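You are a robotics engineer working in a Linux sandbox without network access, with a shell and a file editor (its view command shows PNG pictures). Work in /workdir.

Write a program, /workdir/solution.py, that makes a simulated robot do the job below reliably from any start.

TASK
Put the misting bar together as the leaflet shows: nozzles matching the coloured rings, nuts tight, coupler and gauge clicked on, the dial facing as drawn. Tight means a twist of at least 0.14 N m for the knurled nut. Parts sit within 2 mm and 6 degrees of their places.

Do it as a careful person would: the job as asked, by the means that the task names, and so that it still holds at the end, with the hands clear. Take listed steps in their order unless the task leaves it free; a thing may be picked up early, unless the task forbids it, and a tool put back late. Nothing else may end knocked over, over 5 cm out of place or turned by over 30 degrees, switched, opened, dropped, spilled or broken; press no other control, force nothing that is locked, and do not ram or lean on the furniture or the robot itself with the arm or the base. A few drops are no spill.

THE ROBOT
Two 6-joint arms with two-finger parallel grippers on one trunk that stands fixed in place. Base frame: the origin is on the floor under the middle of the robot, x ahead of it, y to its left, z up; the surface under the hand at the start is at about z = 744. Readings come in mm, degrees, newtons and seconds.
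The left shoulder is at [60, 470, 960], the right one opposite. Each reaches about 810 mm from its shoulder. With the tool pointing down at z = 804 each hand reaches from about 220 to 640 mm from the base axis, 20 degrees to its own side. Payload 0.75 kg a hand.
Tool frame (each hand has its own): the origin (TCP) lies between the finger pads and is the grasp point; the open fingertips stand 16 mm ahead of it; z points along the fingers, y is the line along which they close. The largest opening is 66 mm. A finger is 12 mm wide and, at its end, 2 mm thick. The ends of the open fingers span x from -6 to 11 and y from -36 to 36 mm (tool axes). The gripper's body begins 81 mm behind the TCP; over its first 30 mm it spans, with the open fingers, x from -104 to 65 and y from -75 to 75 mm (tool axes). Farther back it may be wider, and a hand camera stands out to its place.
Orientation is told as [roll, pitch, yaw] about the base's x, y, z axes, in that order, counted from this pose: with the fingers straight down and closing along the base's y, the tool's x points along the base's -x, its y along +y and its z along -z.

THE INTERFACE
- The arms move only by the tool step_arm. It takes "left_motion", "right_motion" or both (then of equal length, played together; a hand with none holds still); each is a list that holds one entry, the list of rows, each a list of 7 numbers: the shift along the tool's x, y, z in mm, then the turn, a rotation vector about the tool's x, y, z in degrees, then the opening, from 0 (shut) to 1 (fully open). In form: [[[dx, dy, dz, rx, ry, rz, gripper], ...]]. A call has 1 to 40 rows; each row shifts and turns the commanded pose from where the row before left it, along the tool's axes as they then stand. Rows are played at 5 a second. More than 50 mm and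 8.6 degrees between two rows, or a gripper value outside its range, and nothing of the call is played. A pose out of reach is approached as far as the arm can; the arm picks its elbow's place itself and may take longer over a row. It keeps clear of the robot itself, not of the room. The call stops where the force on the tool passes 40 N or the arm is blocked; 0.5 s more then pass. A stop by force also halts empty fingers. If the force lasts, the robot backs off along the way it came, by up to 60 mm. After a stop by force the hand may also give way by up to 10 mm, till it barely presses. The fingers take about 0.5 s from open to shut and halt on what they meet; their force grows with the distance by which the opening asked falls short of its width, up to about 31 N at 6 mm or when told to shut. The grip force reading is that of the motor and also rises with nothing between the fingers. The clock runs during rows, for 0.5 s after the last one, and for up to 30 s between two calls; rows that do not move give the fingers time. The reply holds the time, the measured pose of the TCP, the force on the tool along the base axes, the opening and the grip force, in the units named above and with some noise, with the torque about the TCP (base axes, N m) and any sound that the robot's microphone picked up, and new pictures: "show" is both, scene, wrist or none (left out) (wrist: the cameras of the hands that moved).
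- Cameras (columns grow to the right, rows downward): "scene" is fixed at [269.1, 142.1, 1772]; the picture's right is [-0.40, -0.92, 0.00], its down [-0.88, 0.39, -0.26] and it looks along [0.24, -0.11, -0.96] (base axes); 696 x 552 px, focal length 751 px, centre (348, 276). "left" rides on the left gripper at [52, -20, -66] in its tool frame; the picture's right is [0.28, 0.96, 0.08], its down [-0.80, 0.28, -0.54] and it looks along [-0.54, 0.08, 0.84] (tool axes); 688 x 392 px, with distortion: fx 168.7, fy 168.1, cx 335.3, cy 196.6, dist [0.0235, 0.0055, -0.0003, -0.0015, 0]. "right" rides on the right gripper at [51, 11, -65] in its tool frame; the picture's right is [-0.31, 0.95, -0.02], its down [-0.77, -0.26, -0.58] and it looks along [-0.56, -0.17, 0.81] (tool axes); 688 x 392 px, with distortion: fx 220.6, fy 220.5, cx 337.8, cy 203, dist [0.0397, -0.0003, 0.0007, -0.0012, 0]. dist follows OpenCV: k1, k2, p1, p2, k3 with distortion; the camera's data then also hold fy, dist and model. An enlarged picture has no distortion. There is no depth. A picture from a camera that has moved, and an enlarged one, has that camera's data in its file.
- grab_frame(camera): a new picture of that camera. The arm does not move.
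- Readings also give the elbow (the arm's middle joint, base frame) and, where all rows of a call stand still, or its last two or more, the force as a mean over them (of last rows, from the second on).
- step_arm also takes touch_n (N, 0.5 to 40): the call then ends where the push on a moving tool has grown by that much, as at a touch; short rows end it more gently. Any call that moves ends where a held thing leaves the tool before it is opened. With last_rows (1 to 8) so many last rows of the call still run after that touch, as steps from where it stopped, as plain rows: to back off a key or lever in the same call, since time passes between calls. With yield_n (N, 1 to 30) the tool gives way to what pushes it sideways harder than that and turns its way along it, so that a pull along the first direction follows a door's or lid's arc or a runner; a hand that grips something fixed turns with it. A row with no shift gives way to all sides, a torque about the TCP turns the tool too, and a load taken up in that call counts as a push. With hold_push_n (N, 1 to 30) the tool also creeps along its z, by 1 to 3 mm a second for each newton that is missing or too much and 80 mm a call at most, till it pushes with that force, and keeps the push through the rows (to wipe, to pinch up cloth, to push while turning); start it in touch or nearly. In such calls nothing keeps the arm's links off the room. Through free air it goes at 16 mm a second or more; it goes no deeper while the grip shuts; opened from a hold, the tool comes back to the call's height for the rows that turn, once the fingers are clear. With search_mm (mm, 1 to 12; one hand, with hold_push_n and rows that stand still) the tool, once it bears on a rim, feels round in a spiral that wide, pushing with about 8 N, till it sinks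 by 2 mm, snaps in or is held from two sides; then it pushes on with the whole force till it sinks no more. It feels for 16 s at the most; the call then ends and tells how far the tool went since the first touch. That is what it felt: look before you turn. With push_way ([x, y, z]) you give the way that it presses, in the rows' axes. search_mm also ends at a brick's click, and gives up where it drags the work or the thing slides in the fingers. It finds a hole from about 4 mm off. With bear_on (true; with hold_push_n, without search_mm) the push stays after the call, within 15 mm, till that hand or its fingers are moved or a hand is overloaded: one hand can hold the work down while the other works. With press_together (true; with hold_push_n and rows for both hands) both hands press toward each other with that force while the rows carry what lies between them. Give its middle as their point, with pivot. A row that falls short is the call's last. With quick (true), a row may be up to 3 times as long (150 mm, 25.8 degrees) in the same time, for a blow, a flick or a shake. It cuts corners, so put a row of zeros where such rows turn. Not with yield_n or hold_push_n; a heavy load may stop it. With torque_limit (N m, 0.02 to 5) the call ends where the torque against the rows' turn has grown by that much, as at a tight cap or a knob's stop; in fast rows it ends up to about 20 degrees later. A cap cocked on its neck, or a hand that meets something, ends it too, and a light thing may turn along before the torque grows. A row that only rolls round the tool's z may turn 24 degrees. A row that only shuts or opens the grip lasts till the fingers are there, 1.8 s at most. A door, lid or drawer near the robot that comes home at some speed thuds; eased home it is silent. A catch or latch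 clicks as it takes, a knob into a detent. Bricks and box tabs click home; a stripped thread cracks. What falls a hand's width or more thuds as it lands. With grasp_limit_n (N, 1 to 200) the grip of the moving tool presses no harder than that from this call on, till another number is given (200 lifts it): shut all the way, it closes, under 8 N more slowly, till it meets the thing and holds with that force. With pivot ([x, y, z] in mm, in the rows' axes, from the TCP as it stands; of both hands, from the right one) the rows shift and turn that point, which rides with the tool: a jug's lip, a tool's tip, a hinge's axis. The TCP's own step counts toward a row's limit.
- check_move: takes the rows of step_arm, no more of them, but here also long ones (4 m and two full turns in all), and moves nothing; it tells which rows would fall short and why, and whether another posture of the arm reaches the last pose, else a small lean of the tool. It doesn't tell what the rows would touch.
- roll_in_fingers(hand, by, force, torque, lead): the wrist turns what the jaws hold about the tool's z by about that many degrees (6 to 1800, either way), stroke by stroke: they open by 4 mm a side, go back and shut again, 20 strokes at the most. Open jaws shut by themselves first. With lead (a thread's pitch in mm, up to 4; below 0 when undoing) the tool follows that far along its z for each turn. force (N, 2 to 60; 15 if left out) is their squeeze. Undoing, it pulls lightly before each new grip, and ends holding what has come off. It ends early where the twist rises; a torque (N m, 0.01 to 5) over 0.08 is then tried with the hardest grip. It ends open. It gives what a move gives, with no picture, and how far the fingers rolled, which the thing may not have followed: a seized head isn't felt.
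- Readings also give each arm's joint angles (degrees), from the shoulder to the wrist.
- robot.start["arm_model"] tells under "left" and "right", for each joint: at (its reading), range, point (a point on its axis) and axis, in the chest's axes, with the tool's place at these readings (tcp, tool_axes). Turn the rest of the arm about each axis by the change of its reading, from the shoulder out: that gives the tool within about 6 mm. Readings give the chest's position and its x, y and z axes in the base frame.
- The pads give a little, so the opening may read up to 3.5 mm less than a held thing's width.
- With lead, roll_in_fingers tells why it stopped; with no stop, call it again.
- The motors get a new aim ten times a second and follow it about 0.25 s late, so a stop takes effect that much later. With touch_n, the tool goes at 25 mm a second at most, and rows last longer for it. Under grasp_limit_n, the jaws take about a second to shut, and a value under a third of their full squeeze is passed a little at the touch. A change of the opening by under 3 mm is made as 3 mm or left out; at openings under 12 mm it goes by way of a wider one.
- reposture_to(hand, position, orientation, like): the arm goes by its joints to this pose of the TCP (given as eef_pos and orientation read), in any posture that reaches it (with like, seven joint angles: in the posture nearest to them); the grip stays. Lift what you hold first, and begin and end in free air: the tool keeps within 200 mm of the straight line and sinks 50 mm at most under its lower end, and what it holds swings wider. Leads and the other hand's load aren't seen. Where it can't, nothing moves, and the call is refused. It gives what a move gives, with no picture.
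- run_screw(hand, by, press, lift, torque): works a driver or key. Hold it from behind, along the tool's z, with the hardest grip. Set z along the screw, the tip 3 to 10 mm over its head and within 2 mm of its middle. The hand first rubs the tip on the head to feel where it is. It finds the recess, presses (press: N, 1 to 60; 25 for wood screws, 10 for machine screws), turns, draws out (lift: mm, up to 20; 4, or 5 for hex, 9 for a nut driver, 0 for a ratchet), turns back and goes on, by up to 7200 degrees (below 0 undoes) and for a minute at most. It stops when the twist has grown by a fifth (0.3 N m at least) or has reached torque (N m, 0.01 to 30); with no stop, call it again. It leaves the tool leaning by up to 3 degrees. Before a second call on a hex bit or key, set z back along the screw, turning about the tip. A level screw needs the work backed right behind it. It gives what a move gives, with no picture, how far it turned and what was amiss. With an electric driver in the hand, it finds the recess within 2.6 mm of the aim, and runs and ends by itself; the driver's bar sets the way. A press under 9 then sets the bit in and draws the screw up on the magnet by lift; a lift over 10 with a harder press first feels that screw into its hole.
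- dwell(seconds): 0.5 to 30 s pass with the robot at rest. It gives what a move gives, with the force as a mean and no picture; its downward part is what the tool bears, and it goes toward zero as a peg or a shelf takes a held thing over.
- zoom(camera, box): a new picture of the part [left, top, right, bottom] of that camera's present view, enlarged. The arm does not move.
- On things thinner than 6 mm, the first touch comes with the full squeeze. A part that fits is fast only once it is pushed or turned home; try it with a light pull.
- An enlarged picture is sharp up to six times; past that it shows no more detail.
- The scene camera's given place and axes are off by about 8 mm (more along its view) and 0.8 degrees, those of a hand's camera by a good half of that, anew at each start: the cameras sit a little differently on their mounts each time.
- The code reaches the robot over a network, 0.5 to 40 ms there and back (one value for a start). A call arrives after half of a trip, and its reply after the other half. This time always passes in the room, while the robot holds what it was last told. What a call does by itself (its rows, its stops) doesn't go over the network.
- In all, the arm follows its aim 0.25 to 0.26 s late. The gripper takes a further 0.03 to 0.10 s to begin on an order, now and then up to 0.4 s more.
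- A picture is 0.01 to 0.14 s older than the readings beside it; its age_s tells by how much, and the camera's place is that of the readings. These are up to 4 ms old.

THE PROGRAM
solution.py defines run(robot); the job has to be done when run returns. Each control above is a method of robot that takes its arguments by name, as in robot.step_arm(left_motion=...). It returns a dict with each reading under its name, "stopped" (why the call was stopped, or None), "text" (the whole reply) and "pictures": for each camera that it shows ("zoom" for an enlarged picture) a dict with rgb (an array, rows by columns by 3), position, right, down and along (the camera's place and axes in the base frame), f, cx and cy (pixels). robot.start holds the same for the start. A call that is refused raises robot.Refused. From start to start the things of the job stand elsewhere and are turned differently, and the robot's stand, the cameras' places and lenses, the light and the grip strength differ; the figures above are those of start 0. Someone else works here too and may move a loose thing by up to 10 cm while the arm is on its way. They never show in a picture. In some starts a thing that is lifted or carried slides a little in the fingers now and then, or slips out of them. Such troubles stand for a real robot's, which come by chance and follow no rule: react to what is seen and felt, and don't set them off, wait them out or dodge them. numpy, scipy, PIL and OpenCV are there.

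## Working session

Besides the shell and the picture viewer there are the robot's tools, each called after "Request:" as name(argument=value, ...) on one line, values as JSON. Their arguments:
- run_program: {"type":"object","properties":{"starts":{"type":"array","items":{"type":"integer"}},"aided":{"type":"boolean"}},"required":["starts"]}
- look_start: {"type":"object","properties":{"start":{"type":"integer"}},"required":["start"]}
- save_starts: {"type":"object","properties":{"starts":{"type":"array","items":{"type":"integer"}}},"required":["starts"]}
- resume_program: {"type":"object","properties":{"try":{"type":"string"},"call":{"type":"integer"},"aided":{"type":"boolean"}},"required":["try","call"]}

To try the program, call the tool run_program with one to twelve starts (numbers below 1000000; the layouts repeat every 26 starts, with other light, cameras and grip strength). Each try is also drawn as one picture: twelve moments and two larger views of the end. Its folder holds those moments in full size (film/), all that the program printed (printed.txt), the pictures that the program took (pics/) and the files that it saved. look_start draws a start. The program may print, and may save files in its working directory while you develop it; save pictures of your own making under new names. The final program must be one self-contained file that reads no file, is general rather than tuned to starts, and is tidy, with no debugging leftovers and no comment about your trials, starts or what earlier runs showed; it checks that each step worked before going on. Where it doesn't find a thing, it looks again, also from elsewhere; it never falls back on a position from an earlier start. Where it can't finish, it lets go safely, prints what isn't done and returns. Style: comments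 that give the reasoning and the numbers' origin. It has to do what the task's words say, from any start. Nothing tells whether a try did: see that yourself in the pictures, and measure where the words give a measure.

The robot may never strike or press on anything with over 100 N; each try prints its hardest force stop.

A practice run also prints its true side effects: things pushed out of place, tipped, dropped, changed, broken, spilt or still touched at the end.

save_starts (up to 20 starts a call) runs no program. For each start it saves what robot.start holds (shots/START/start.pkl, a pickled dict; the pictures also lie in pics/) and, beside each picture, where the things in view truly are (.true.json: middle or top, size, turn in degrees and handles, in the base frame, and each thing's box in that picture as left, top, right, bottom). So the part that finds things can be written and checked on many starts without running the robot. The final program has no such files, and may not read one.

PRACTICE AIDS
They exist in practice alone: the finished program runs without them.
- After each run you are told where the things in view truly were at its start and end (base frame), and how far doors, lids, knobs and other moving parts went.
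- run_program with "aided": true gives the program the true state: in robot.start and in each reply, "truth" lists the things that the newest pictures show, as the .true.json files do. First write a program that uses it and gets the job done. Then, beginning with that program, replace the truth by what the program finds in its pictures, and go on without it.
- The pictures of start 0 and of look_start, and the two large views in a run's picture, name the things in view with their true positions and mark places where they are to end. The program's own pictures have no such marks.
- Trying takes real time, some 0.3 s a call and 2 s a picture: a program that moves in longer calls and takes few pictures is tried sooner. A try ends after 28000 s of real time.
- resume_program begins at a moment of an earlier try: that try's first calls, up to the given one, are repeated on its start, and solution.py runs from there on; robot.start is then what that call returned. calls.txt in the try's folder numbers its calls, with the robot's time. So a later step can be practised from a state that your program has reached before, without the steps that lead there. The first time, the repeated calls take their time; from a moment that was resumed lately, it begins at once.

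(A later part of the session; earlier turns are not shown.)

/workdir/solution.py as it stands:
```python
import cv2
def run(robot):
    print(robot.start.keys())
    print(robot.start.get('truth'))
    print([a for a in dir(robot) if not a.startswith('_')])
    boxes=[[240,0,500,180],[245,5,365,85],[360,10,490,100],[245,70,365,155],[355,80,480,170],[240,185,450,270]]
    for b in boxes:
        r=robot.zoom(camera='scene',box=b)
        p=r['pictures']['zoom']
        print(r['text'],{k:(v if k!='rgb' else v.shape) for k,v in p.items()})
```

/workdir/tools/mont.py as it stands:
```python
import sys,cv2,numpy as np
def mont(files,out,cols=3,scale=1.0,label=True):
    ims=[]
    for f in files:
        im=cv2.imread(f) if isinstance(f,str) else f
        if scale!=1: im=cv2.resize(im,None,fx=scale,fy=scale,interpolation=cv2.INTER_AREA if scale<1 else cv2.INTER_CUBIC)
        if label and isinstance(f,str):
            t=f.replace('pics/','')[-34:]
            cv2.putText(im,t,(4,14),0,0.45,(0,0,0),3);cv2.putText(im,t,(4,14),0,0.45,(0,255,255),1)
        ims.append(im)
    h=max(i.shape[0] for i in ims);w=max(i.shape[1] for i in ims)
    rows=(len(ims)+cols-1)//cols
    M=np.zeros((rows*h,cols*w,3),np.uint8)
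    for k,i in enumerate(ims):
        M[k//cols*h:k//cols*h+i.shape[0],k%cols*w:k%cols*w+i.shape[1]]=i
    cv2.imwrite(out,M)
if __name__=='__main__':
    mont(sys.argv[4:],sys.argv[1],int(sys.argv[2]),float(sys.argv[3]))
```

View /workdir/v/a.png

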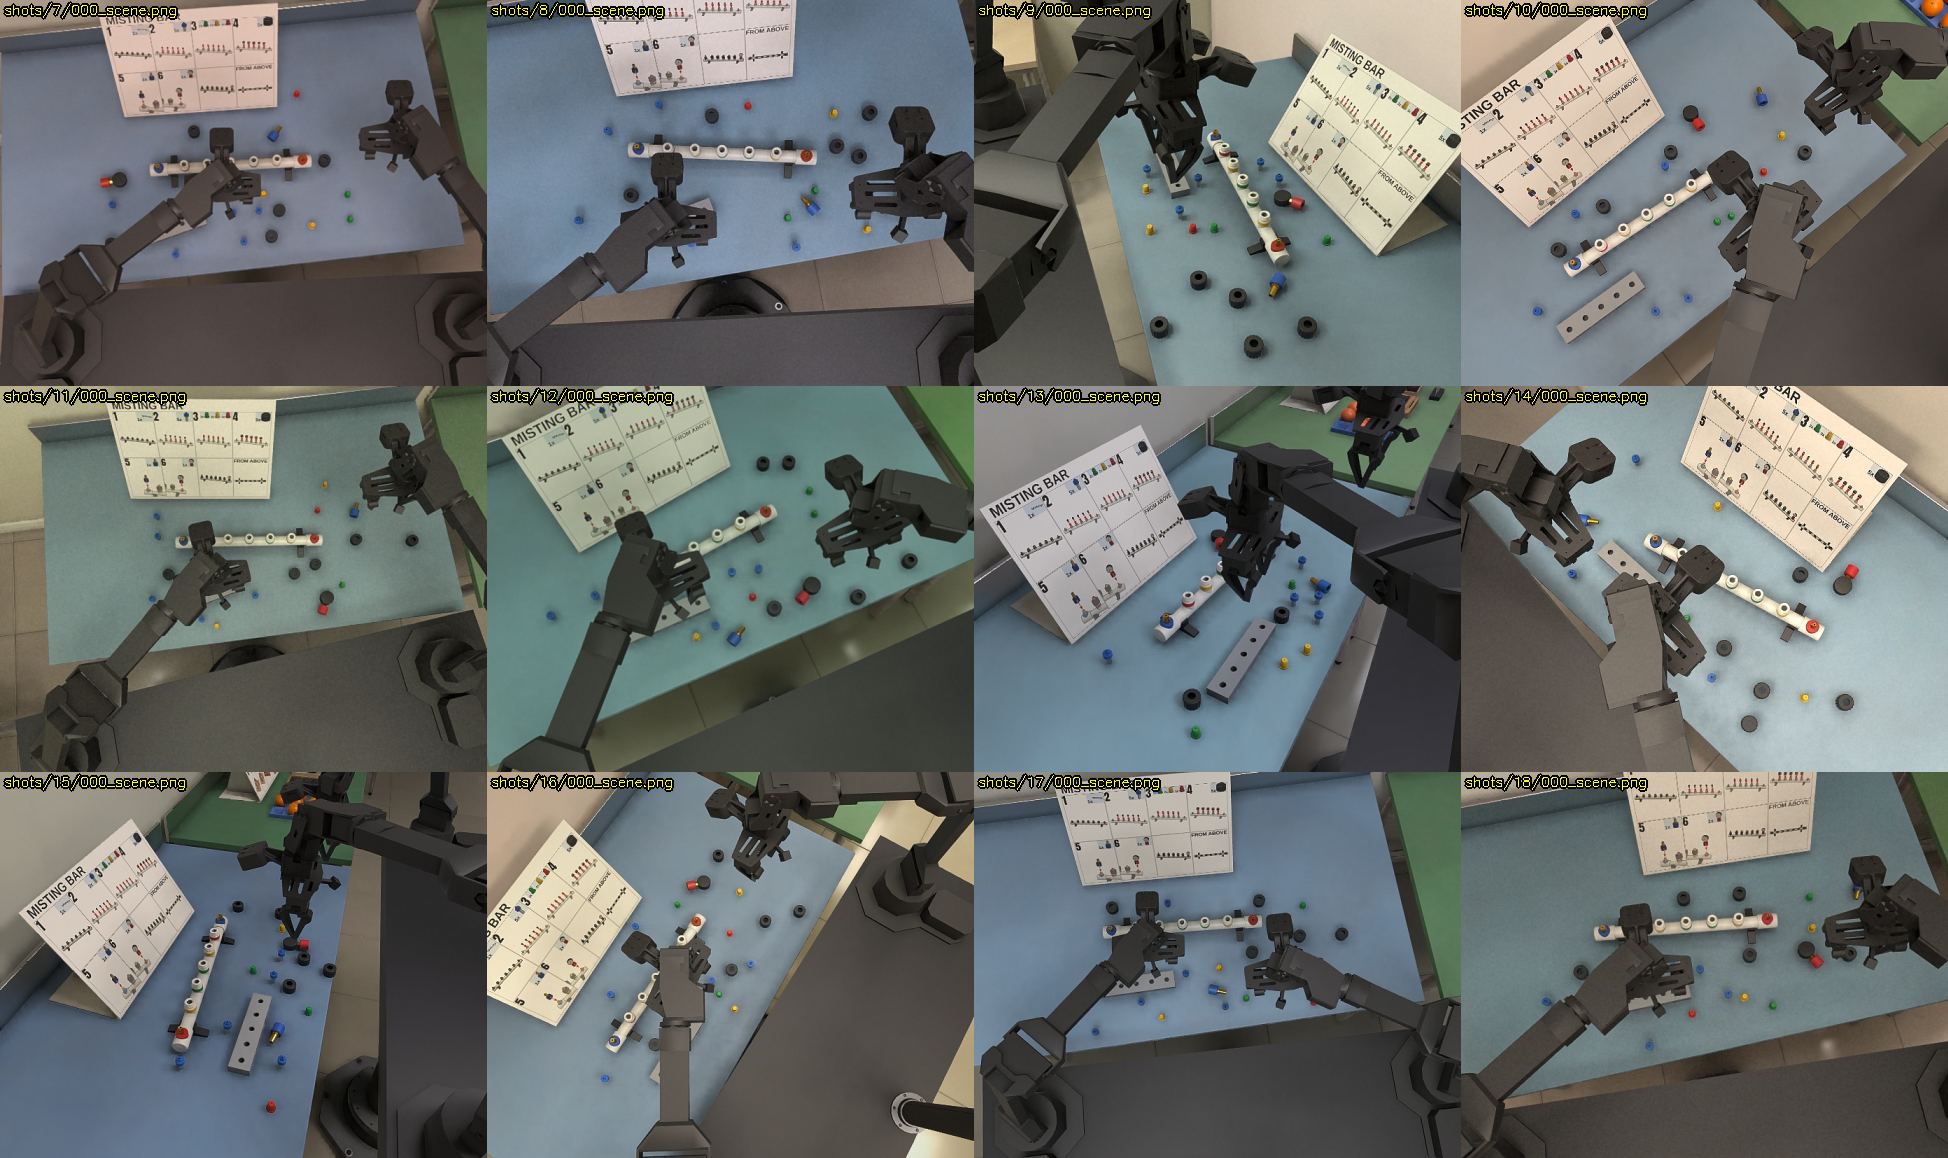

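View /workdir/v/b.png

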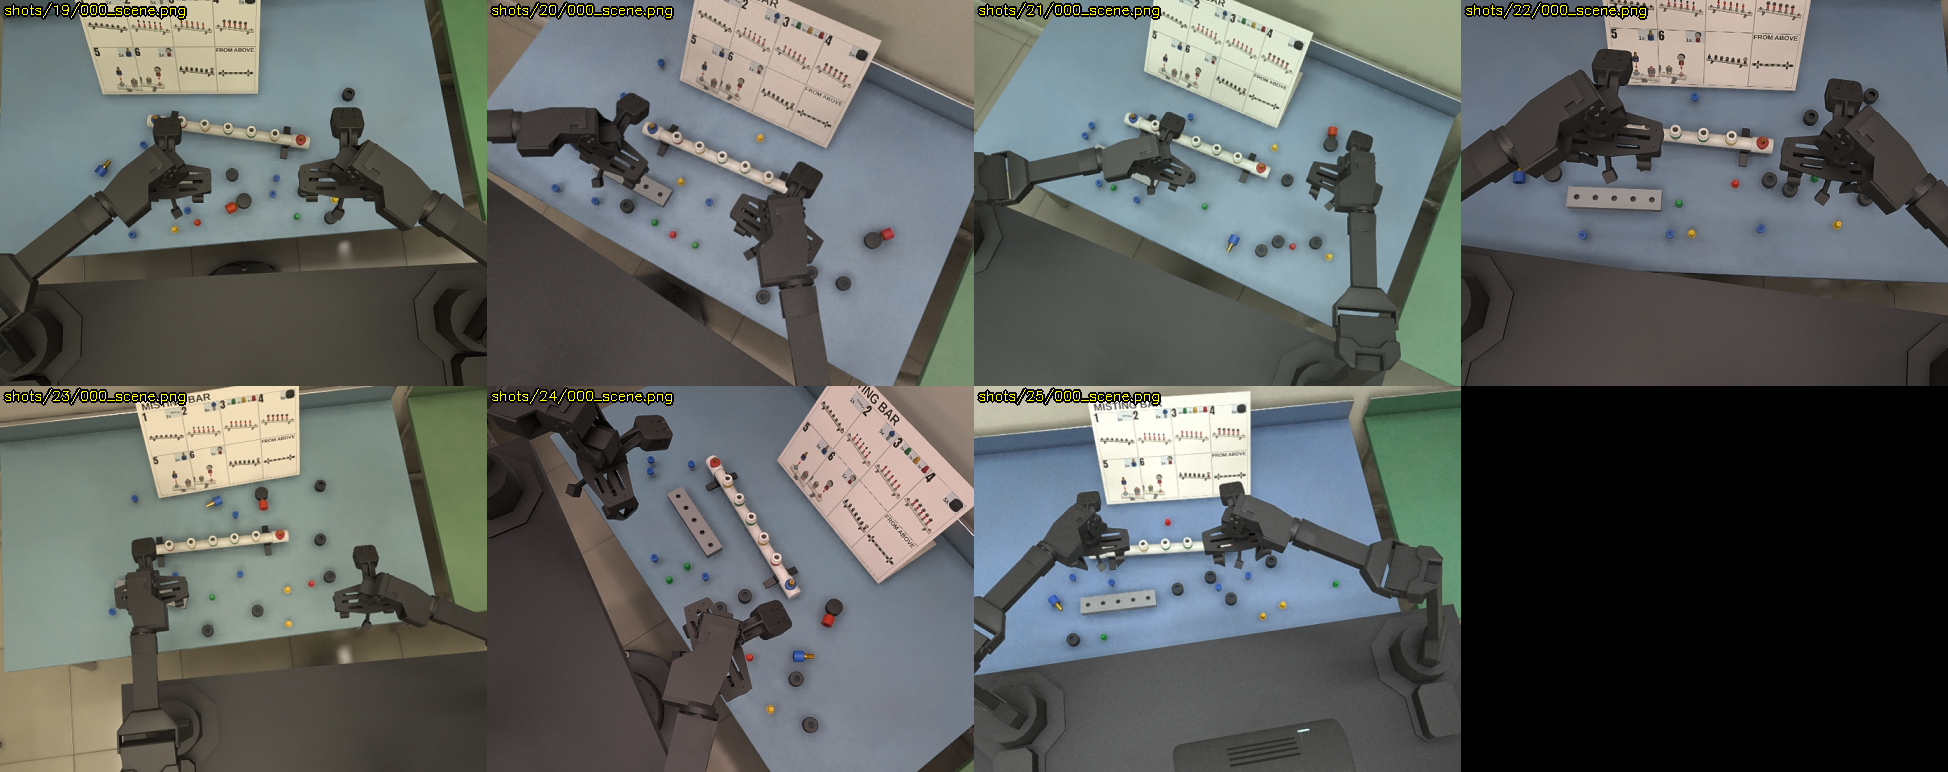

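Request:
run_program(starts=[1], aided=true)

```text
start 1: the program ran to its end; ended at 0 s after 6 calls; force stops 0; side effects: none; picture: runs/003_start1/film.png
truly, at the start (base frame, mm): misting bar middle [521.0, 30.0, 779.0], turned -91.0 degrees; strainer middle [319.0, 237.0, 765.0], turned 176.0 degrees; red nozzle middle [607.0, 95.0, 756.0], turned 19.0 degrees; strainer middle [409.0, -73.0, 765.0], turned 21.0 degrees; yellow nozzle middle [297.0, 113.0, 756.0], turned -135.0 degrees; strainer middle [621.0, 193.0, 765.0], turned -19.0 degrees; green nozzle middle [412.0, -332.0, 756.0], turned 21.0 degrees; strainer middle [589.0, -112.0, 765.0], turned 92.0 degrees; green nozzle middle [397.0, 3.0, 756.0], turned 47.0 degrees; strainer middle [516.0, 334.0, 765.0], turned 86.0 degrees; yellow nozzle middle [374.0, -148.0, 756.0], turned 151.0 degrees; knurled nut middle [574.0, 346.0, 757.0], turned 176.0 degrees; knurled nut middle [608.0, -149.0, 757.0], turned 157.0 degrees; knurled nut middle [330.0, -141.0, 757.0], turned 108.0 degrees; knurled nut middle [629.0, -193.0, 757.0], turned 33.0 degrees; knurled nut middle [337.0, 17.0, 757.0], turned -113.0 degrees
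truly, at the end (base frame, mm): misting bar middle [521.0, 30.0, 779.0], turned -91.0 degrees; strainer middle [319.0, 237.0, 765.0], turned 176.0 degrees; red nozzle middle [607.0, 95.0, 756.0], turned 19.0 degrees; strainer middle [409.0, -73.0, 765.0], turned 21.0 degrees; yellow nozzle middle [297.0, 113.0, 756.0], turned -135.0 degrees; strainer middle [621.0, 193.0, 765.0], turned -19.0 degrees; green nozzle middle [412.0, -332.0, 756.0], turned 21.0 degrees; strainer middle [589.0, -112.0, 765.0], turned 92.0 degrees; green nozzle middle [397.0, 3.0, 756.0], turned 47.0 degrees; strainer middle [516.0, 334.0, 765.0], turned 86.0 degrees; yellow nozzle middle [374.0, -148.0, 756.0], turned 151.0 degrees; knurled nut middle [574.0, 346.0, 757.0], turned 176.0 degrees; knurled nut middle [608.0, -149.0, 757.0], turned 157.0 degrees; knurled nut middle [330.0, -141.0, 757.0], turned 108.0 degrees; knurled nut middle [629.0, -193.0, 757.0], turned 33.0 degrees; knurled nut middle [337.0, 17.0, 757.0], turned -113.0 degrees
 757.0], 'size': [32.0, 32.0, 22.0], 'yaw': 176.0, 'tilt': 0, 'foot_top_z': [747.0, 768.0]}, {'name': 'knurled nut', 'centre': [608.0, -149.0, 757.0], 'size': [32.0, 32.0, 22.0], 'yaw': 157.0, 'tilt': 0, 'foot_top_z': [747.0, 768.0]}, {'name': 'knurled nut', 'centre': [330.0, -141.0, 757.0], 'size': [32.0, 32.0, 22.0], 'yaw': 108.0, 'tilt': 0, 'foot_top_z': [747.0, 768.0]}, {'name': 'knurled nut', 'centre': [629.0, -193.0, 757.0], 'size': [32.0, 32.0, 22.0], 'yaw': 33.0, 'tilt': 0, 'foot_top_z': [747.0, 768.0]}, {'name': 'knurled nut', 'centre': [337.0, 17.0, 757.0], 'size': [32.0, 32.0, 22.0], 'yaw': -113.0, 'tilt': 0, 'foot_top_z': [747.0, 768.0]}]
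['Refused', 'start']
2.68 times; it has an f, cx and cy of its own {'position': array([  65.8,  -70.9, 2128.8]), 'right': array([ 0.1693, -0.9856,  0.    ]), 'down': array([-0.9535, -0.1638, -0.253 ]), 'along': array([ 0.2494,  0.0428, -0.9675]), 'f': 2029.9, 'cx': 289.1, 'cy': 738.8, 'age_s': 0.042, 'rgb': (552, 696, 3)}
5.80 times; it has an f, cx and cy of its own {'position': array([  65.8,  -70.9, 2128.8]), 'right': array([ 0.1693, -0.9856,  0.    ]), 'down': array([-0.9535, -0.1638, -0.253 ]), 'along': array([ 0.2494,  0.0428, -0.9675]), 'f': 4398.2, 'cx': 597.4, 'cy': 1600.8, 'age_s': 0.026, 'rgb': (552, 696, 3)}
5.35 times; it has an f, cx and cy of its own {'position': array([  65.8,  -70.9, 2128.8]), 'right': array([ 0.1693, -0.9856,  0.    ]), 'down': array([-0.9535, -0.1638, -0.253 ]), 'along': array([ 0.2494,  0.0428, -0.9675]), 'f': 4059.8, 'cx': -64.2, 'cy': 1459.2, 'age_s': 0.043, 'rgb': (552, 696, 3)}
5.80 times; it has an f, cx and cy of its own {'position': array([  65.8,  -70.9, 2128.8]), 'right': array([ 0.1693, -0.9856,  0.    ]), 'down': array([-0.9535, -0.1638, -0.253 ]), 'along': array([ 0.2494,  0.0428, -0.9675]), 'f': 4398.2, 'cx': 597.4, 'cy': 1224.3, 'age_s': 0.05, 'rgb': (552, 696, 3)}
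5.57 times; it has an f, cx and cy of its own {'position': array([  65.8,  -70.9, 2128.8]), 'right': array([ 0.1693, -0.9856,  0.    ]), 'down': array([-0.9535, -0.1638, -0.253 ]), 'along': array([ 0.2494,  0.0428, -0.9675]), 'f': 4222.2, 'cx': -39.0, 'cy': 1116.8, 'age_s': 0.043, 'rgb': (552, 696, 3)}
3.31 times; it has an f, cx and cy of its own {'position': array([  65.8,  -70.9, 2128.8]), 'right': array([ 0.1693, -0.9856,  0.    ]), 'down': array([-0.9535, -0.1638, -0.253 ]), 'along': array([ 0.2494,  0.0428, -0.9675]), 'f': 2513.2, 'cx': 357.9, 'cy': 436.7, 'age_s': 0.05, 'rgb': (552, 696, 3)}
```

```bash
cd /workdir; ls -R runs/003_start1; cat runs/003_start1/calls.txt; python3 tools/mont.py v/a.png 3 1 runs/003_start1/pics/*zoom*.png
```

```text
runs/003_start1:
calls.txt
film
film.png
pics
printed.txt
solution.py

runs/003_start1/film:
00_0s.png
01_0s.png
02_0s.png
03_0s.png
04_0s.png
05_0s.png
06_0s.png
07_0s.png
08_0s.png
09_0s.png
10_0s.png
11_0s.png

runs/003_start1/pics:
000_left.json
000_left.png
000_right.json
000_right.png
000_scene.json
000_scene.png
001_zoom.json
001_zoom.png
002_zoom.json
002_zoom.png
003_zoom.json
003_zoom.png
004_zoom.json
004_zoom.png
005_zoom.json
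005_zoom.png
006_zoom.json
006_zoom.png
1 0.1 s zoom
2 0.1 s zoom
3 0.1 s zoom
4 0.2 s zoom
5 0.2 s zoom
6 0.3 s zoom
```

View /workdir/v/a.png

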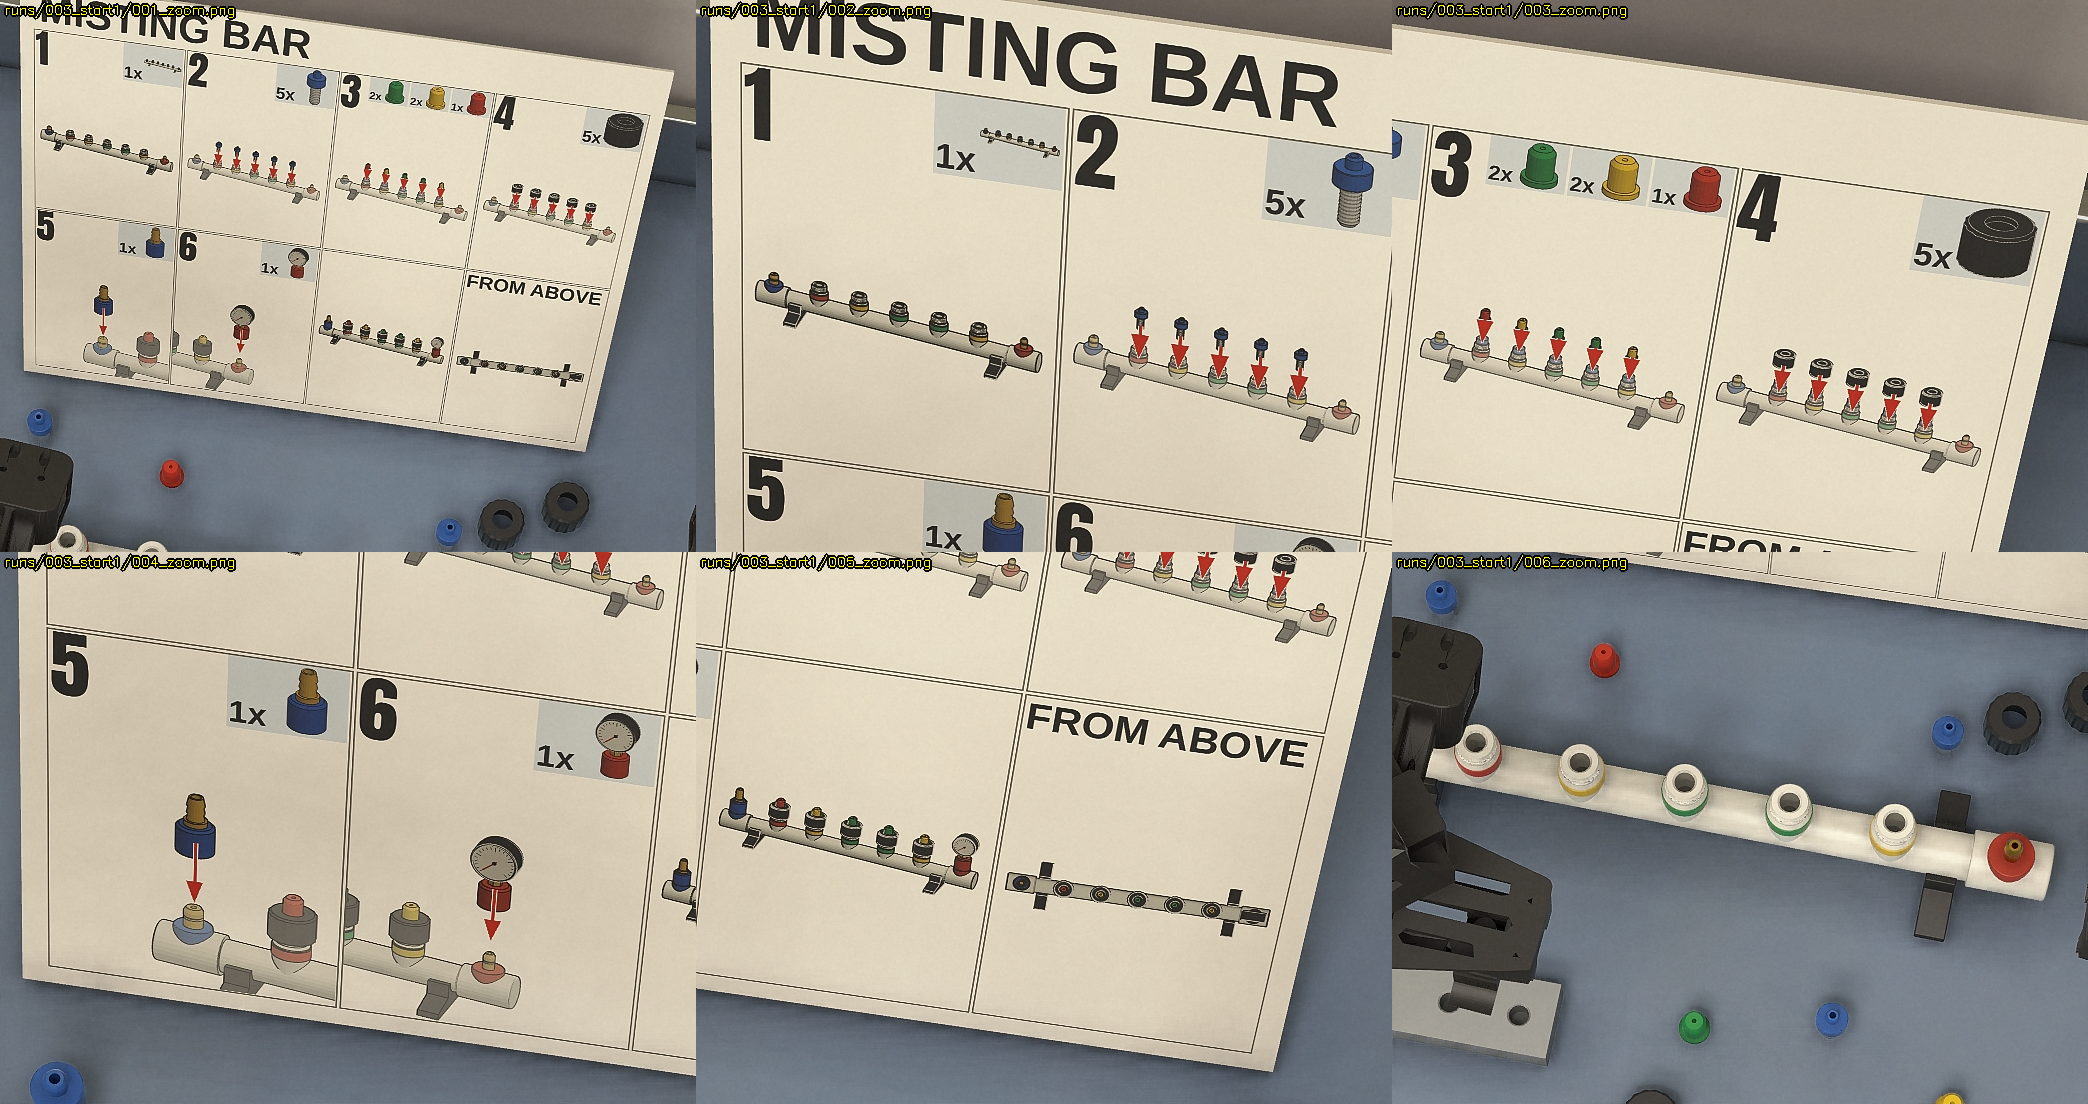

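```bash
cd /workdir; python3 - <<'E'
import pickle,numpy as np
from scipy.spatial.transform import Rotation as Ro
np.set_printoptions(precision=2,suppress=True,linewidth=200)
for s in range(0,26):
    d=pickle.load(open(f'shots/{s}/start.pkl','rb'))
    o=[]
    for h in ('left','right'):
        R=Ro.from_euler('xyz',d[h+'_orientation'],degrees=True).as_matrix()@np.diag([-1,1,-1])
        p=d['pictures'][h]
        o.append(f"{(R.T@(p['position']-d[h+'_eef_pos'])).round()} {R.T@p['along']} {(R.T@p['right'])[0]:.2f} f{p['f']:.0f} {p['rgb'].shape[:2]}")
    print(s,*o,d['pictures']['scene']['f'])
E
python3 tools/mont.py v/a.png 3 0.9 shots/{1,2,3}/pics/000_left.png shots/{1,2,3}/pics/000_right.png shots/{4,12,24}/pics/000_right.png
```

```text
0 [ 51. -20. -66.] [-0.54  0.08  0.84] 0.28 f169 (392, 688) [ 51.  11. -65.] [-0.56 -0.17  0.81] -0.31 f221 (392, 688) 751.3
1 [ 46. -10. -67.] [-0.52  0.15  0.84] 0.23 f207 (392, 688) [ 57.  10. -68.] [-0.56 -0.11  0.82] -0.24 f215 (392, 688) 758.3
2 [ 54. -10. -68.] [-0.57  0.18  0.8 ] 0.34 f276 (392, 688) [ 58.  10. -70.] [-0.51 -0.14  0.85] -0.32 f195 (392, 688) 643.8
3 [ 51.  -8. -68.] [-0.52  0.2   0.83] 0.33 f213 (392, 688) [ 53.  14. -66.] [-0.6  -0.23  0.77] -0.30 f212 (392, 688) 719.1
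4 [ 53. -10. -67.] [-0.61  0.19  0.77] 0.29 f207 (392, 688) [ 45.  18. -69.] [-0.63 -0.15  0.76] -0.31 f258 (392, 688) 643.7
5 [ 45.  -9. -67.] [-0.51  0.18  0.84] 0.30 f281 (392, 688) [ 54.  12. -64.] [-0.63 -0.1   0.77] -0.20 f205 (392, 688) 709.5
6 [ 45.  -6. -66.] [-0.57  0.18  0.8 ] 0.28 f227 (392, 688) [ 56.  15. -70.] [-0.64 -0.12  0.75] -0.21 f217 (392, 688) 645.4
7 [ 43. -16. -68.] [-0.64  0.14  0.75] 0.28 f200 (392, 688) [ 52.  19. -66.] [-0.65 -0.11  0.76] -0.20 f200 (392, 688) 758.3
8 [ 55. -15. -69.] [-0.52  0.1   0.85] 0.23 f212 (392, 688) [ 47.  10. -66.] [-0.56 -0.11  0.82] -0.23 f230 (392, 688) 652.5
9 [ 42. -14. -66.] [-0.59  0.16  0.8 ] 0.25 f246 (392, 688) [ 48.  20. -69.] [-0.54 -0.15  0.83] -0.22 f206 (392, 688) 651.1
10 [ 51. -14. -66.] [-0.55  0.14  0.82] 0.31 f240 (392, 688) [ 49.  18. -66.] [-0.54 -0.15  0.83] -0.20 f227 (392, 688) 678.6
11 [ 44.  -6. -66.] [-0.59  0.18  0.79] 0.33 f255 (392, 688) [ 51.  10. -70.] [-0.54 -0.14  0.83] -0.29 f192 (392, 688) 562.4
12 [ 53. -19. -69.] [-0.6   0.15  0.79] 0.32 f217 (392, 688) [ 47.   9. -66.] [-0.59 -0.19  0.78] -0.31 f223 (392, 688) 681.2
13 [ 47.  -9. -65.] [-0.61  0.11  0.78] 0.19 f193 (392, 688) [ 50.  19. -67.] [-0.54 -0.15  0.83] -0.26 f212 (392, 688) 656.4
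14 [ 44. -11. -65.] [-0.51  0.16  0.84] 0.31 f200 (392, 688) [ 49.  19. -67.] [-0.58 -0.1   0.81] -0.15 f182 (392, 688) 692.7
15 [ 50. -21. -66.] [-0.63  0.14  0.76] 0.31 f179 (392, 688) [ 49.  15. -67.] [-0.53 -0.1   0.84] -0.31 f195 (392, 688) 572.7
16 [ 52. -10. -66.] [-0.62  0.19  0.76] 0.20 f217 (392, 688) [ 51.  15. -65.] [-0.55 -0.19  0.82] -0.26 f222 (392, 688) 577.5
17 [ 45. -12. -69.] [-0.56  0.1   0.82] 0.30 f189 (392, 688) [ 55.  16. -68.] [-0.63 -0.11  0.77] -0.25 f199 (392, 688) 758.3
18 [ 50. -13. -69.] [-0.61  0.18  0.77] 0.27 f200 (392, 688) [ 56.  14. -69.] [-0.56 -0.12  0.82] -0.24 f186 (392, 688) 673.1
19 [ 51. -13. -66.] [-0.62  0.1   0.78] 0.29 f220 (392, 688) [ 45.  12. -64.] [-0.53 -0.11  0.84] -0.17 f224 (392, 688) 608.3
20 [ 53. -15. -68.] [-0.56  0.1   0.82] 0.29 f263 (392, 688) [ 49.  10. -64.] [-0.6  -0.23  0.76] -0.28 f192 (392, 688) 663.3
21 [ 45. -12. -65.] [-0.56  0.14  0.81] 0.30 f226 (392, 688) [ 49.  10. -66.] [-0.64 -0.18  0.75] -0.24 f296 (392, 688) 758.3
22 [ 46. -10. -69.] [-0.58  0.16  0.8 ] 0.19 f237 (392, 688) [ 50.   9. -68.] [-0.53 -0.15  0.84] -0.25 f218 (392, 688) 753.7
23 [ 53. -18. -71.] [-0.52  0.17  0.84] 0.24 f263 (392, 688) [ 49.   9. -67.] [-0.62 -0.1   0.78] -0.18 f203 (392, 688) 758.3
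24 [ 53. -10. -69.] [-0.53  0.11  0.84] 0.26 f208 (392, 688) [ 48.  19. -70.] [-0.53 -0.09  0.84] -0.30 f259 (392, 688) 624.1
25 [ 54. -14. -69.] [-0.58  0.13  0.8 ] 0.17 f220 (392, 688) [ 54.  11. -69.] [-0.64 -0.12  0.76] -0.25 f221 (392, 688) 758.3
```

View /workdir/v/a.png

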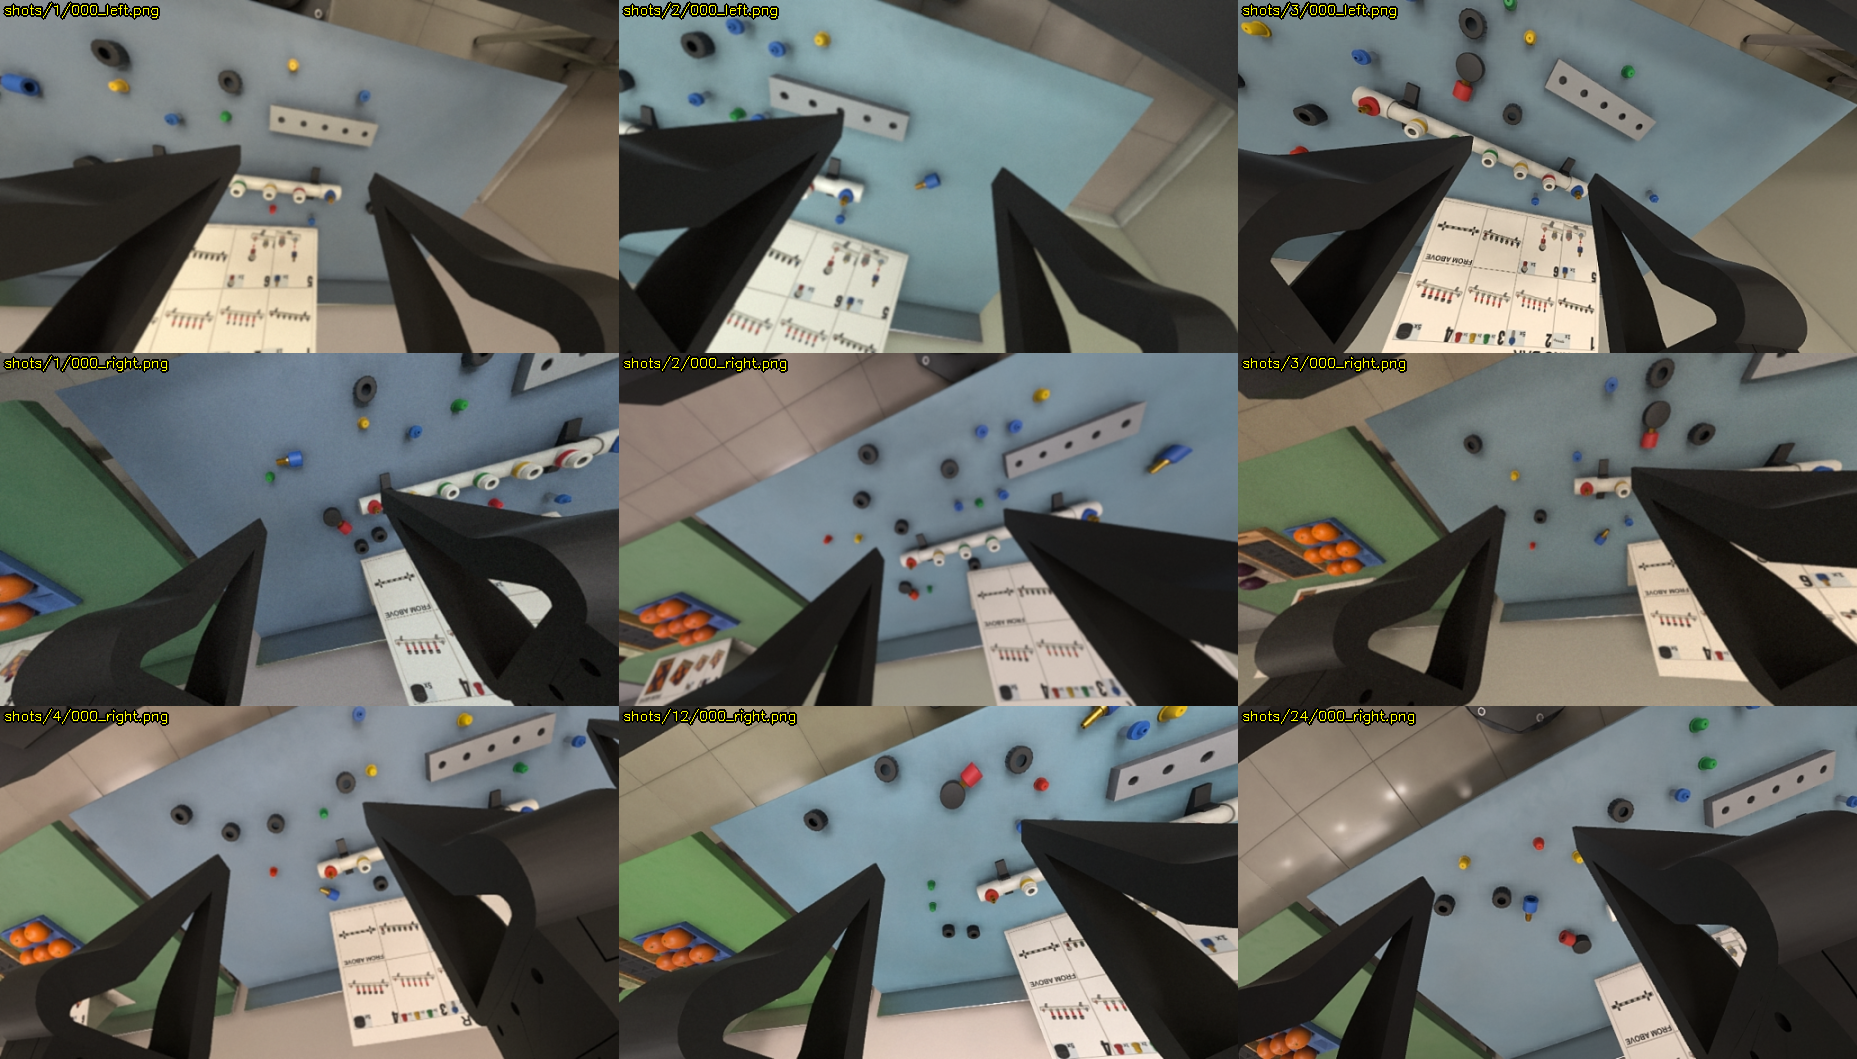

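```bash
cd /workdir; mkdir -p exp; cat > exp/lib0.py <<'E'
import numpy as np, cv2, pickle, time
from scipy.spatial.transform import Rotation as Ro
np.set_printoptions(precision=2,suppress=True,linewidth=200)
R0=np.diag([-1.,1,-1])
def Rof(o): return Ro.from_euler('xyz',o,degrees=True).as_matrix()@R0
def eul(R): return Ro.from_matrix(R@R0).as_euler('xyz',degrees=True)
def rv(R): return Ro.from_matrix(R).as_rotvec(degrees=True)
def Rv(v): return Ro.from_rotvec(np.asarray(v,float),degrees=True).as_matrix()
class Kin:
    def __init__(s,start,h):
        m=start['arm_model'][h]; I=[0,1,3,4,5,6]
        s.at=np.array(m['at'])[I]; s.pt=np.array(m['point'])[I]; s.ax=np.array(m['axis'])[I]
        s.ax/=np.linalg.norm(s.ax,axis=1)[:,None]
        s.rng=np.array(m['range'])[I]
        s.tcp=np.array(m['tcp']); s.R=Ro.from_matrix(np.array(m['tool_axes']).T).as_matrix()
        s.cp=np.array(start['chest position']); s.cR=Ro.from_matrix(np.array(start['chest axes']).T).as_matrix()
    def fk(s,q,full=False):
        R=s.cR.copy(); t=s.cp.copy(); P=[];A=[]
        for i in range(6):
            P.append(R@s.pt[i]+t);A.append(R@s.ax[i])
            Ri=Rv(s.ax[i]*(q[i]-s.at[i]))
            t=R@(s.pt[i]-Ri@s.pt[i])+t; R=R@Ri
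        p=R@s.tcp+t
        if full: return p,R@s.R,np.array(P),np.array(A)
        return p,R@s.R
    def ik(s,p,R,q):
        q=np.array(q,float)
        for _ in range(30):
            p1,R1,P,A=s.fk(q,True)
            e=np.r_[p-p1,np.radians(rv(R@R1.T))*200]
            if np.abs(e).max()<1e-3: break
            J=np.r_[np.cross(A,p1-P).T,A.T*200]
            d=np.degrees(np.linalg.solve(J.T@J+1*np.eye(6),J.T@e))
            q+=d*min(1,15/np.abs(d).max())
        return q
class Arm:
    def __init__(s,robot,h,log):
        s.r=robot;s.h=h;s.log=log;s.kin=Kin(robot.start,h);s.take(robot.start);s.cp=s.p.copy();s.cR=s.R.copy();s.g=1.0
    def take(s,r):
        h=s.h;s.last=r
        s.p=np.array(r[h+'_eef_pos']);s.R=Rof(r[h+'_orientation']);s.q=np.array(r[h+'_joint angles'])[[0,1,3,4,5,6]]
        s.F=np.array(r[h+'_wrist_force']);s.T=np.array(r[h+'_torque']);s.w=r[h+'_gripper_width']
    def rows(s,p,R,g,v=40,w=8,n=1):
        n=int(max(n,np.ceil(np.linalg.norm(p-s.cp)/v),np.ceil(np.linalg.norm(rv(s.cR.T@R))/w)))
        d=(p-s.cp)/n; r=rv(s.cR.T@R)/n; out=[];Rc=s.cR
        for i in range(n):
            out.append([float(x) for x in np.r_[Rc.T@d,r,g]]);Rc=Rc@Rv(r)
        return out
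    def go(s,p=None,R=None,g=None,v=40,w=8,n=1,hold=0,tag='',**kw):
        p=s.cp if p is None else np.array(p,float);R=s.cR if R is None else R;g=s.g if g is None else g
        rows=s.rows(p,R,g,v,w,n)+[[0,0,0,0,0,0,g]]*hold
        while rows:
            r=s.r.step_arm(**{s.h+'_motion':[rows[:40]]},**kw);rows=rows[40:]
        s.cp,s.cR,s.g=p,R,g;s.take(r);s.note(tag,r)
        return r
    def note(s,tag,r):
        qc=s.kin.ik(s.cp,s.cR,s.q); qm=s.kin.ik(s.p,s.R,s.q)
        print(tag,s.h,'t',r['time_s'],'cmd',s.cp,'err',s.p-s.cp,rv(s.R@s.cR.T),'dq',qm-qc,'F',s.F,'T',s.T,'w',s.w,r['stopped'] or '')
        s.log.append(dict(tag=tag,h=s.h,cp=s.cp,cR=s.cR,qc=qc,r={k:v for k,v in r.items() if k!='pictures'}))
E
cat exp/lib0.py > solution.py; cat >> solution.py <<'E'
def run(robot):
    log=[]
    a=Arm(robot,'left',log)
    t=time.time()
    r=a.go(hold=3,tag='still'); print(r['text']); print(r.keys())
    a.go(hold=3,tag='still')
    a.go([420,250,900],R0,tag='mv')
    a.go(hold=3,tag='still')
    a.go(hold=10,tag='still')
    for ax in range(3):
        for d in [1]*8+[-1]*12+[1]*4:
            a.go(a.cp+np.eye(3)[ax]*d,tag=f'ax{ax}')
    print(robot.check_move(left_motion=[[[-300,0,0,0,0,0,1]]])['text'])
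    print(robot.check_move(left_motion=[[[-30,0,0,0,0,0,1]]]))
    print(time.time()-t)
    pickle.dump(log,open('log.pkl','wb'))
E
```

```text
(no output)
```

Request:
run_program(starts=[1])

```text
start 1: the program ran to its end; ended at 62 s after 79 calls; force stops 0; side effects: none; picture: runs/004_start1/film.png
truly, at the start (base frame, mm): misting bar middle [521.0, 30.0, 779.0], turned -91.0 degrees; strainer middle [319.0, 237.0, 765.0], turned 176.0 degrees; red nozzle middle [607.0, 95.0, 756.0], turned 19.0 degrees; strainer middle [409.0, -73.0, 765.0], turned 21.0 degrees; yellow nozzle middle [297.0, 113.0, 756.0], turned -135.0 degrees; strainer middle [621.0, 193.0, 765.0], turned -19.0 degrees; green nozzle middle [412.0, -332.0, 756.0], turned 21.0 degrees; strainer middle [589.0, -112.0, 765.0], turned 92.0 degrees; green nozzle middle [397.0, 3.0, 756.0], turned 47.0 degrees; strainer middle [516.0, 334.0, 765.0], turned 86.0 degrees; yellow nozzle middle [374.0, -148.0, 756.0], turned 151.0 degrees; knurled nut middle [574.0, 346.0, 757.0], turned 176.0 degrees; knurled nut middle [608.0, -149.0, 757.0], turned 157.0 degrees; knurled nut middle [330.0, -141.0, 757.0], turned 108.0 degrees; knurled nut middle [629.0, -193.0, 757.0], turned 33.0 degrees; knurled nut middle [337.0, 17.0, 757.0], turned -113.0 degrees
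truly, at the end (base frame, mm): misting bar middle [521.0, 30.0, 779.0], turned -91.0 degrees; strainer middle [319.0, 237.0, 765.0], turned 176.0 degrees; red nozzle middle [607.0, 95.0, 756.0], turned 19.0 degrees; strainer middle [409.0, -73.0, 765.0], turned 21.0 degrees; yellow nozzle middle [297.0, 113.0, 756.0], turned -135.0 degrees; strainer middle [621.0, 193.0, 765.0], turned -19.0 degrees; green nozzle middle [412.0, -332.0, 756.0], turned 21.0 degrees; strainer middle [589.0, -112.0, 765.0], turned 92.0 degrees; green nozzle middle [397.0, 3.0, 756.0], turned 47.0 degrees; yellow nozzle middle [374.0, -148.0, 756.0], turned 151.0 degrees; knurled nut middle [574.0, 346.0, 757.0], turned 176.0 degrees; knurled nut middle [608.0, -149.0, 757.0], turned 157.0 degrees; knurled nut middle [330.0, -141.0, 757.0], turned 108.0 degrees; knurled nut middle [629.0, -193.0, 757.0], turned 33.0 degrees; knurled nut middle [337.0, 17.0, 757.0], turned -113.0 degrees; hose coupler middle [393.0, -286.0, 760.0], turned -97.0 degrees
0.7 -7.8] [0.1 1.4 0.1] dq [-0.15  0.8   0.41  0.71  0.04 -0.34] F [ 0.   0.5 -1.9] T [0.13 0.07 0.03] w 66.1 
ax2 left t 52.7 cmd [420. 250. 904.] err [-2.9  0.4 -6.8] [-0.   1.2  0.1] dq [-0.14  0.69  0.37  0.69 -0.03 -0.33] F [ 0.5 -0.5 -1.7] T [0.09 0.04 0.01] w 66.1 
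ax2 left t 53.4 cmd [420. 250. 903.] err [-2.2 -0.3 -5.9] [-0.1  1.   0.1] dq [-0.1   0.65  0.24  0.67 -0.09 -0.28] F [ 1.5 -1.4 -1.4] T [ 0.08  0.12 -0.02] w 66.1 
ax2 left t 54.2 cmd [420. 250. 902.] err [-1.8 -0.6 -4.9] [-0.1  0.9  0.1] dq [-0.07  0.61  0.09  0.61  0.01 -0.22] F [ 1.7 -0.8 -0.4] T [0.07 0.13 0.01] w 66.1 
ax2 left t 54.9 cmd [420. 250. 901.] err [-1.5 -0.7 -3.9] [-0.2  0.8  0.1] dq [-0.09  0.5   0.05  0.65  0.03 -0.26] F [ 0.5 -1.1 -0.4] T [ 0.11  0.12 -0.02] w 66.1 
ax2 left t 55.6 cmd [420. 250. 900.] err [-0.2 -1.2 -2.8] [-0.4  0.5  0.1] dq [-0.13  0.43 -0.08  0.66 -0.13 -0.31] F [ 3.9 -2.3  1.3] T [ 0.12  0.13 -0.03] w 66.1 
ax2 left t 56.4 cmd [420. 250. 899.] err [-0.2 -1.3 -1.8] [-0.4  0.5  0.1] dq [-0.12  0.36 -0.18  0.66  0.04 -0.3 ] F [ 3.7 -2.5  0. ] T [0.1  0.13 0.  ] w 66.1 
ax2 left t 57.1 cmd [420. 250. 898.] err [-0.5 -1.3 -1.6] [-0.4  0.4  0.1] dq [-0.07  0.25 -0.05  0.61 -0.07 -0.23] F [ 3.5 -2.6  1.4] T [ 0.13  0.11 -0.05] w 66.1 
ax2 left t 57.9 cmd [420. 250. 897.] err [-0.3 -1.4 -0.6] [-0.4  0.4  0.1] dq [-0.08  0.21 -0.19  0.61  0.12 -0.24] F [ 2.4 -2.1  0.7] T [0.1  0.08 0.  ] w 66.1 
ax2 left t 58.6 cmd [420. 250. 896.] err [ 0.1 -1.6  0.5] [-0.5  0.3  0.1] dq [-0.1   0.11 -0.28  0.65  0.16 -0.27] F [ 2.9 -2.5  1.5] T [0.13 0.11 0.01] w 66.1 
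ax2 left t 59.3 cmd [420. 250. 897.] err [ 0.1 -1.6 -0.5] [-0.5  0.3  0.1] dq [-0.1   0.19 -0.19  0.65 -0.   -0.27] F [ 3.7 -1.5  0.4] T [0.11 0.08 0.01] w 66.1 
ax2 left t 60.1 cmd [420. 250. 898.] err [ 0.1 -1.6 -1.4] [-0.5  0.3  0.1] dq [-0.1   0.27 -0.12  0.65 -0.15 -0.27] F [ 3.4 -2.3 -0.4] T [ 0.05  0.02 -0.06] w 66.1 
ax2 left t 60.8 cmd [420. 250. 899.] err [ 0.1 -1.5 -2.4] [-0.5  0.3  0.1] dq [-0.11  0.34 -0.02  0.65 -0.32 -0.29] F [ 0.3 -0.2 -0.5] T [-0.06 -0.13  0.02] w 66.1 
ax2 left t 61.5 cmd [420. 250. 900.] err [-0.2 -1.3 -3.4] [-0.5  0.4  0.1] dq [-0.14  0.41  0.09  0.7  -0.41 -0.34] F [ 1.8 -0.9 -0.7] T [-0.07 -0.15 -0.02] w 66.1 
left hand would fall short: row 1 (row 1: the arm is stretched; short by 114.0 mm and 0.0 degrees; no clear posture reaches the last pose from here)
{'stopped': None, 'text': 'every row is in reach', 'every row is in reach': '', 'pictures': {}}
43.3774688243866
```

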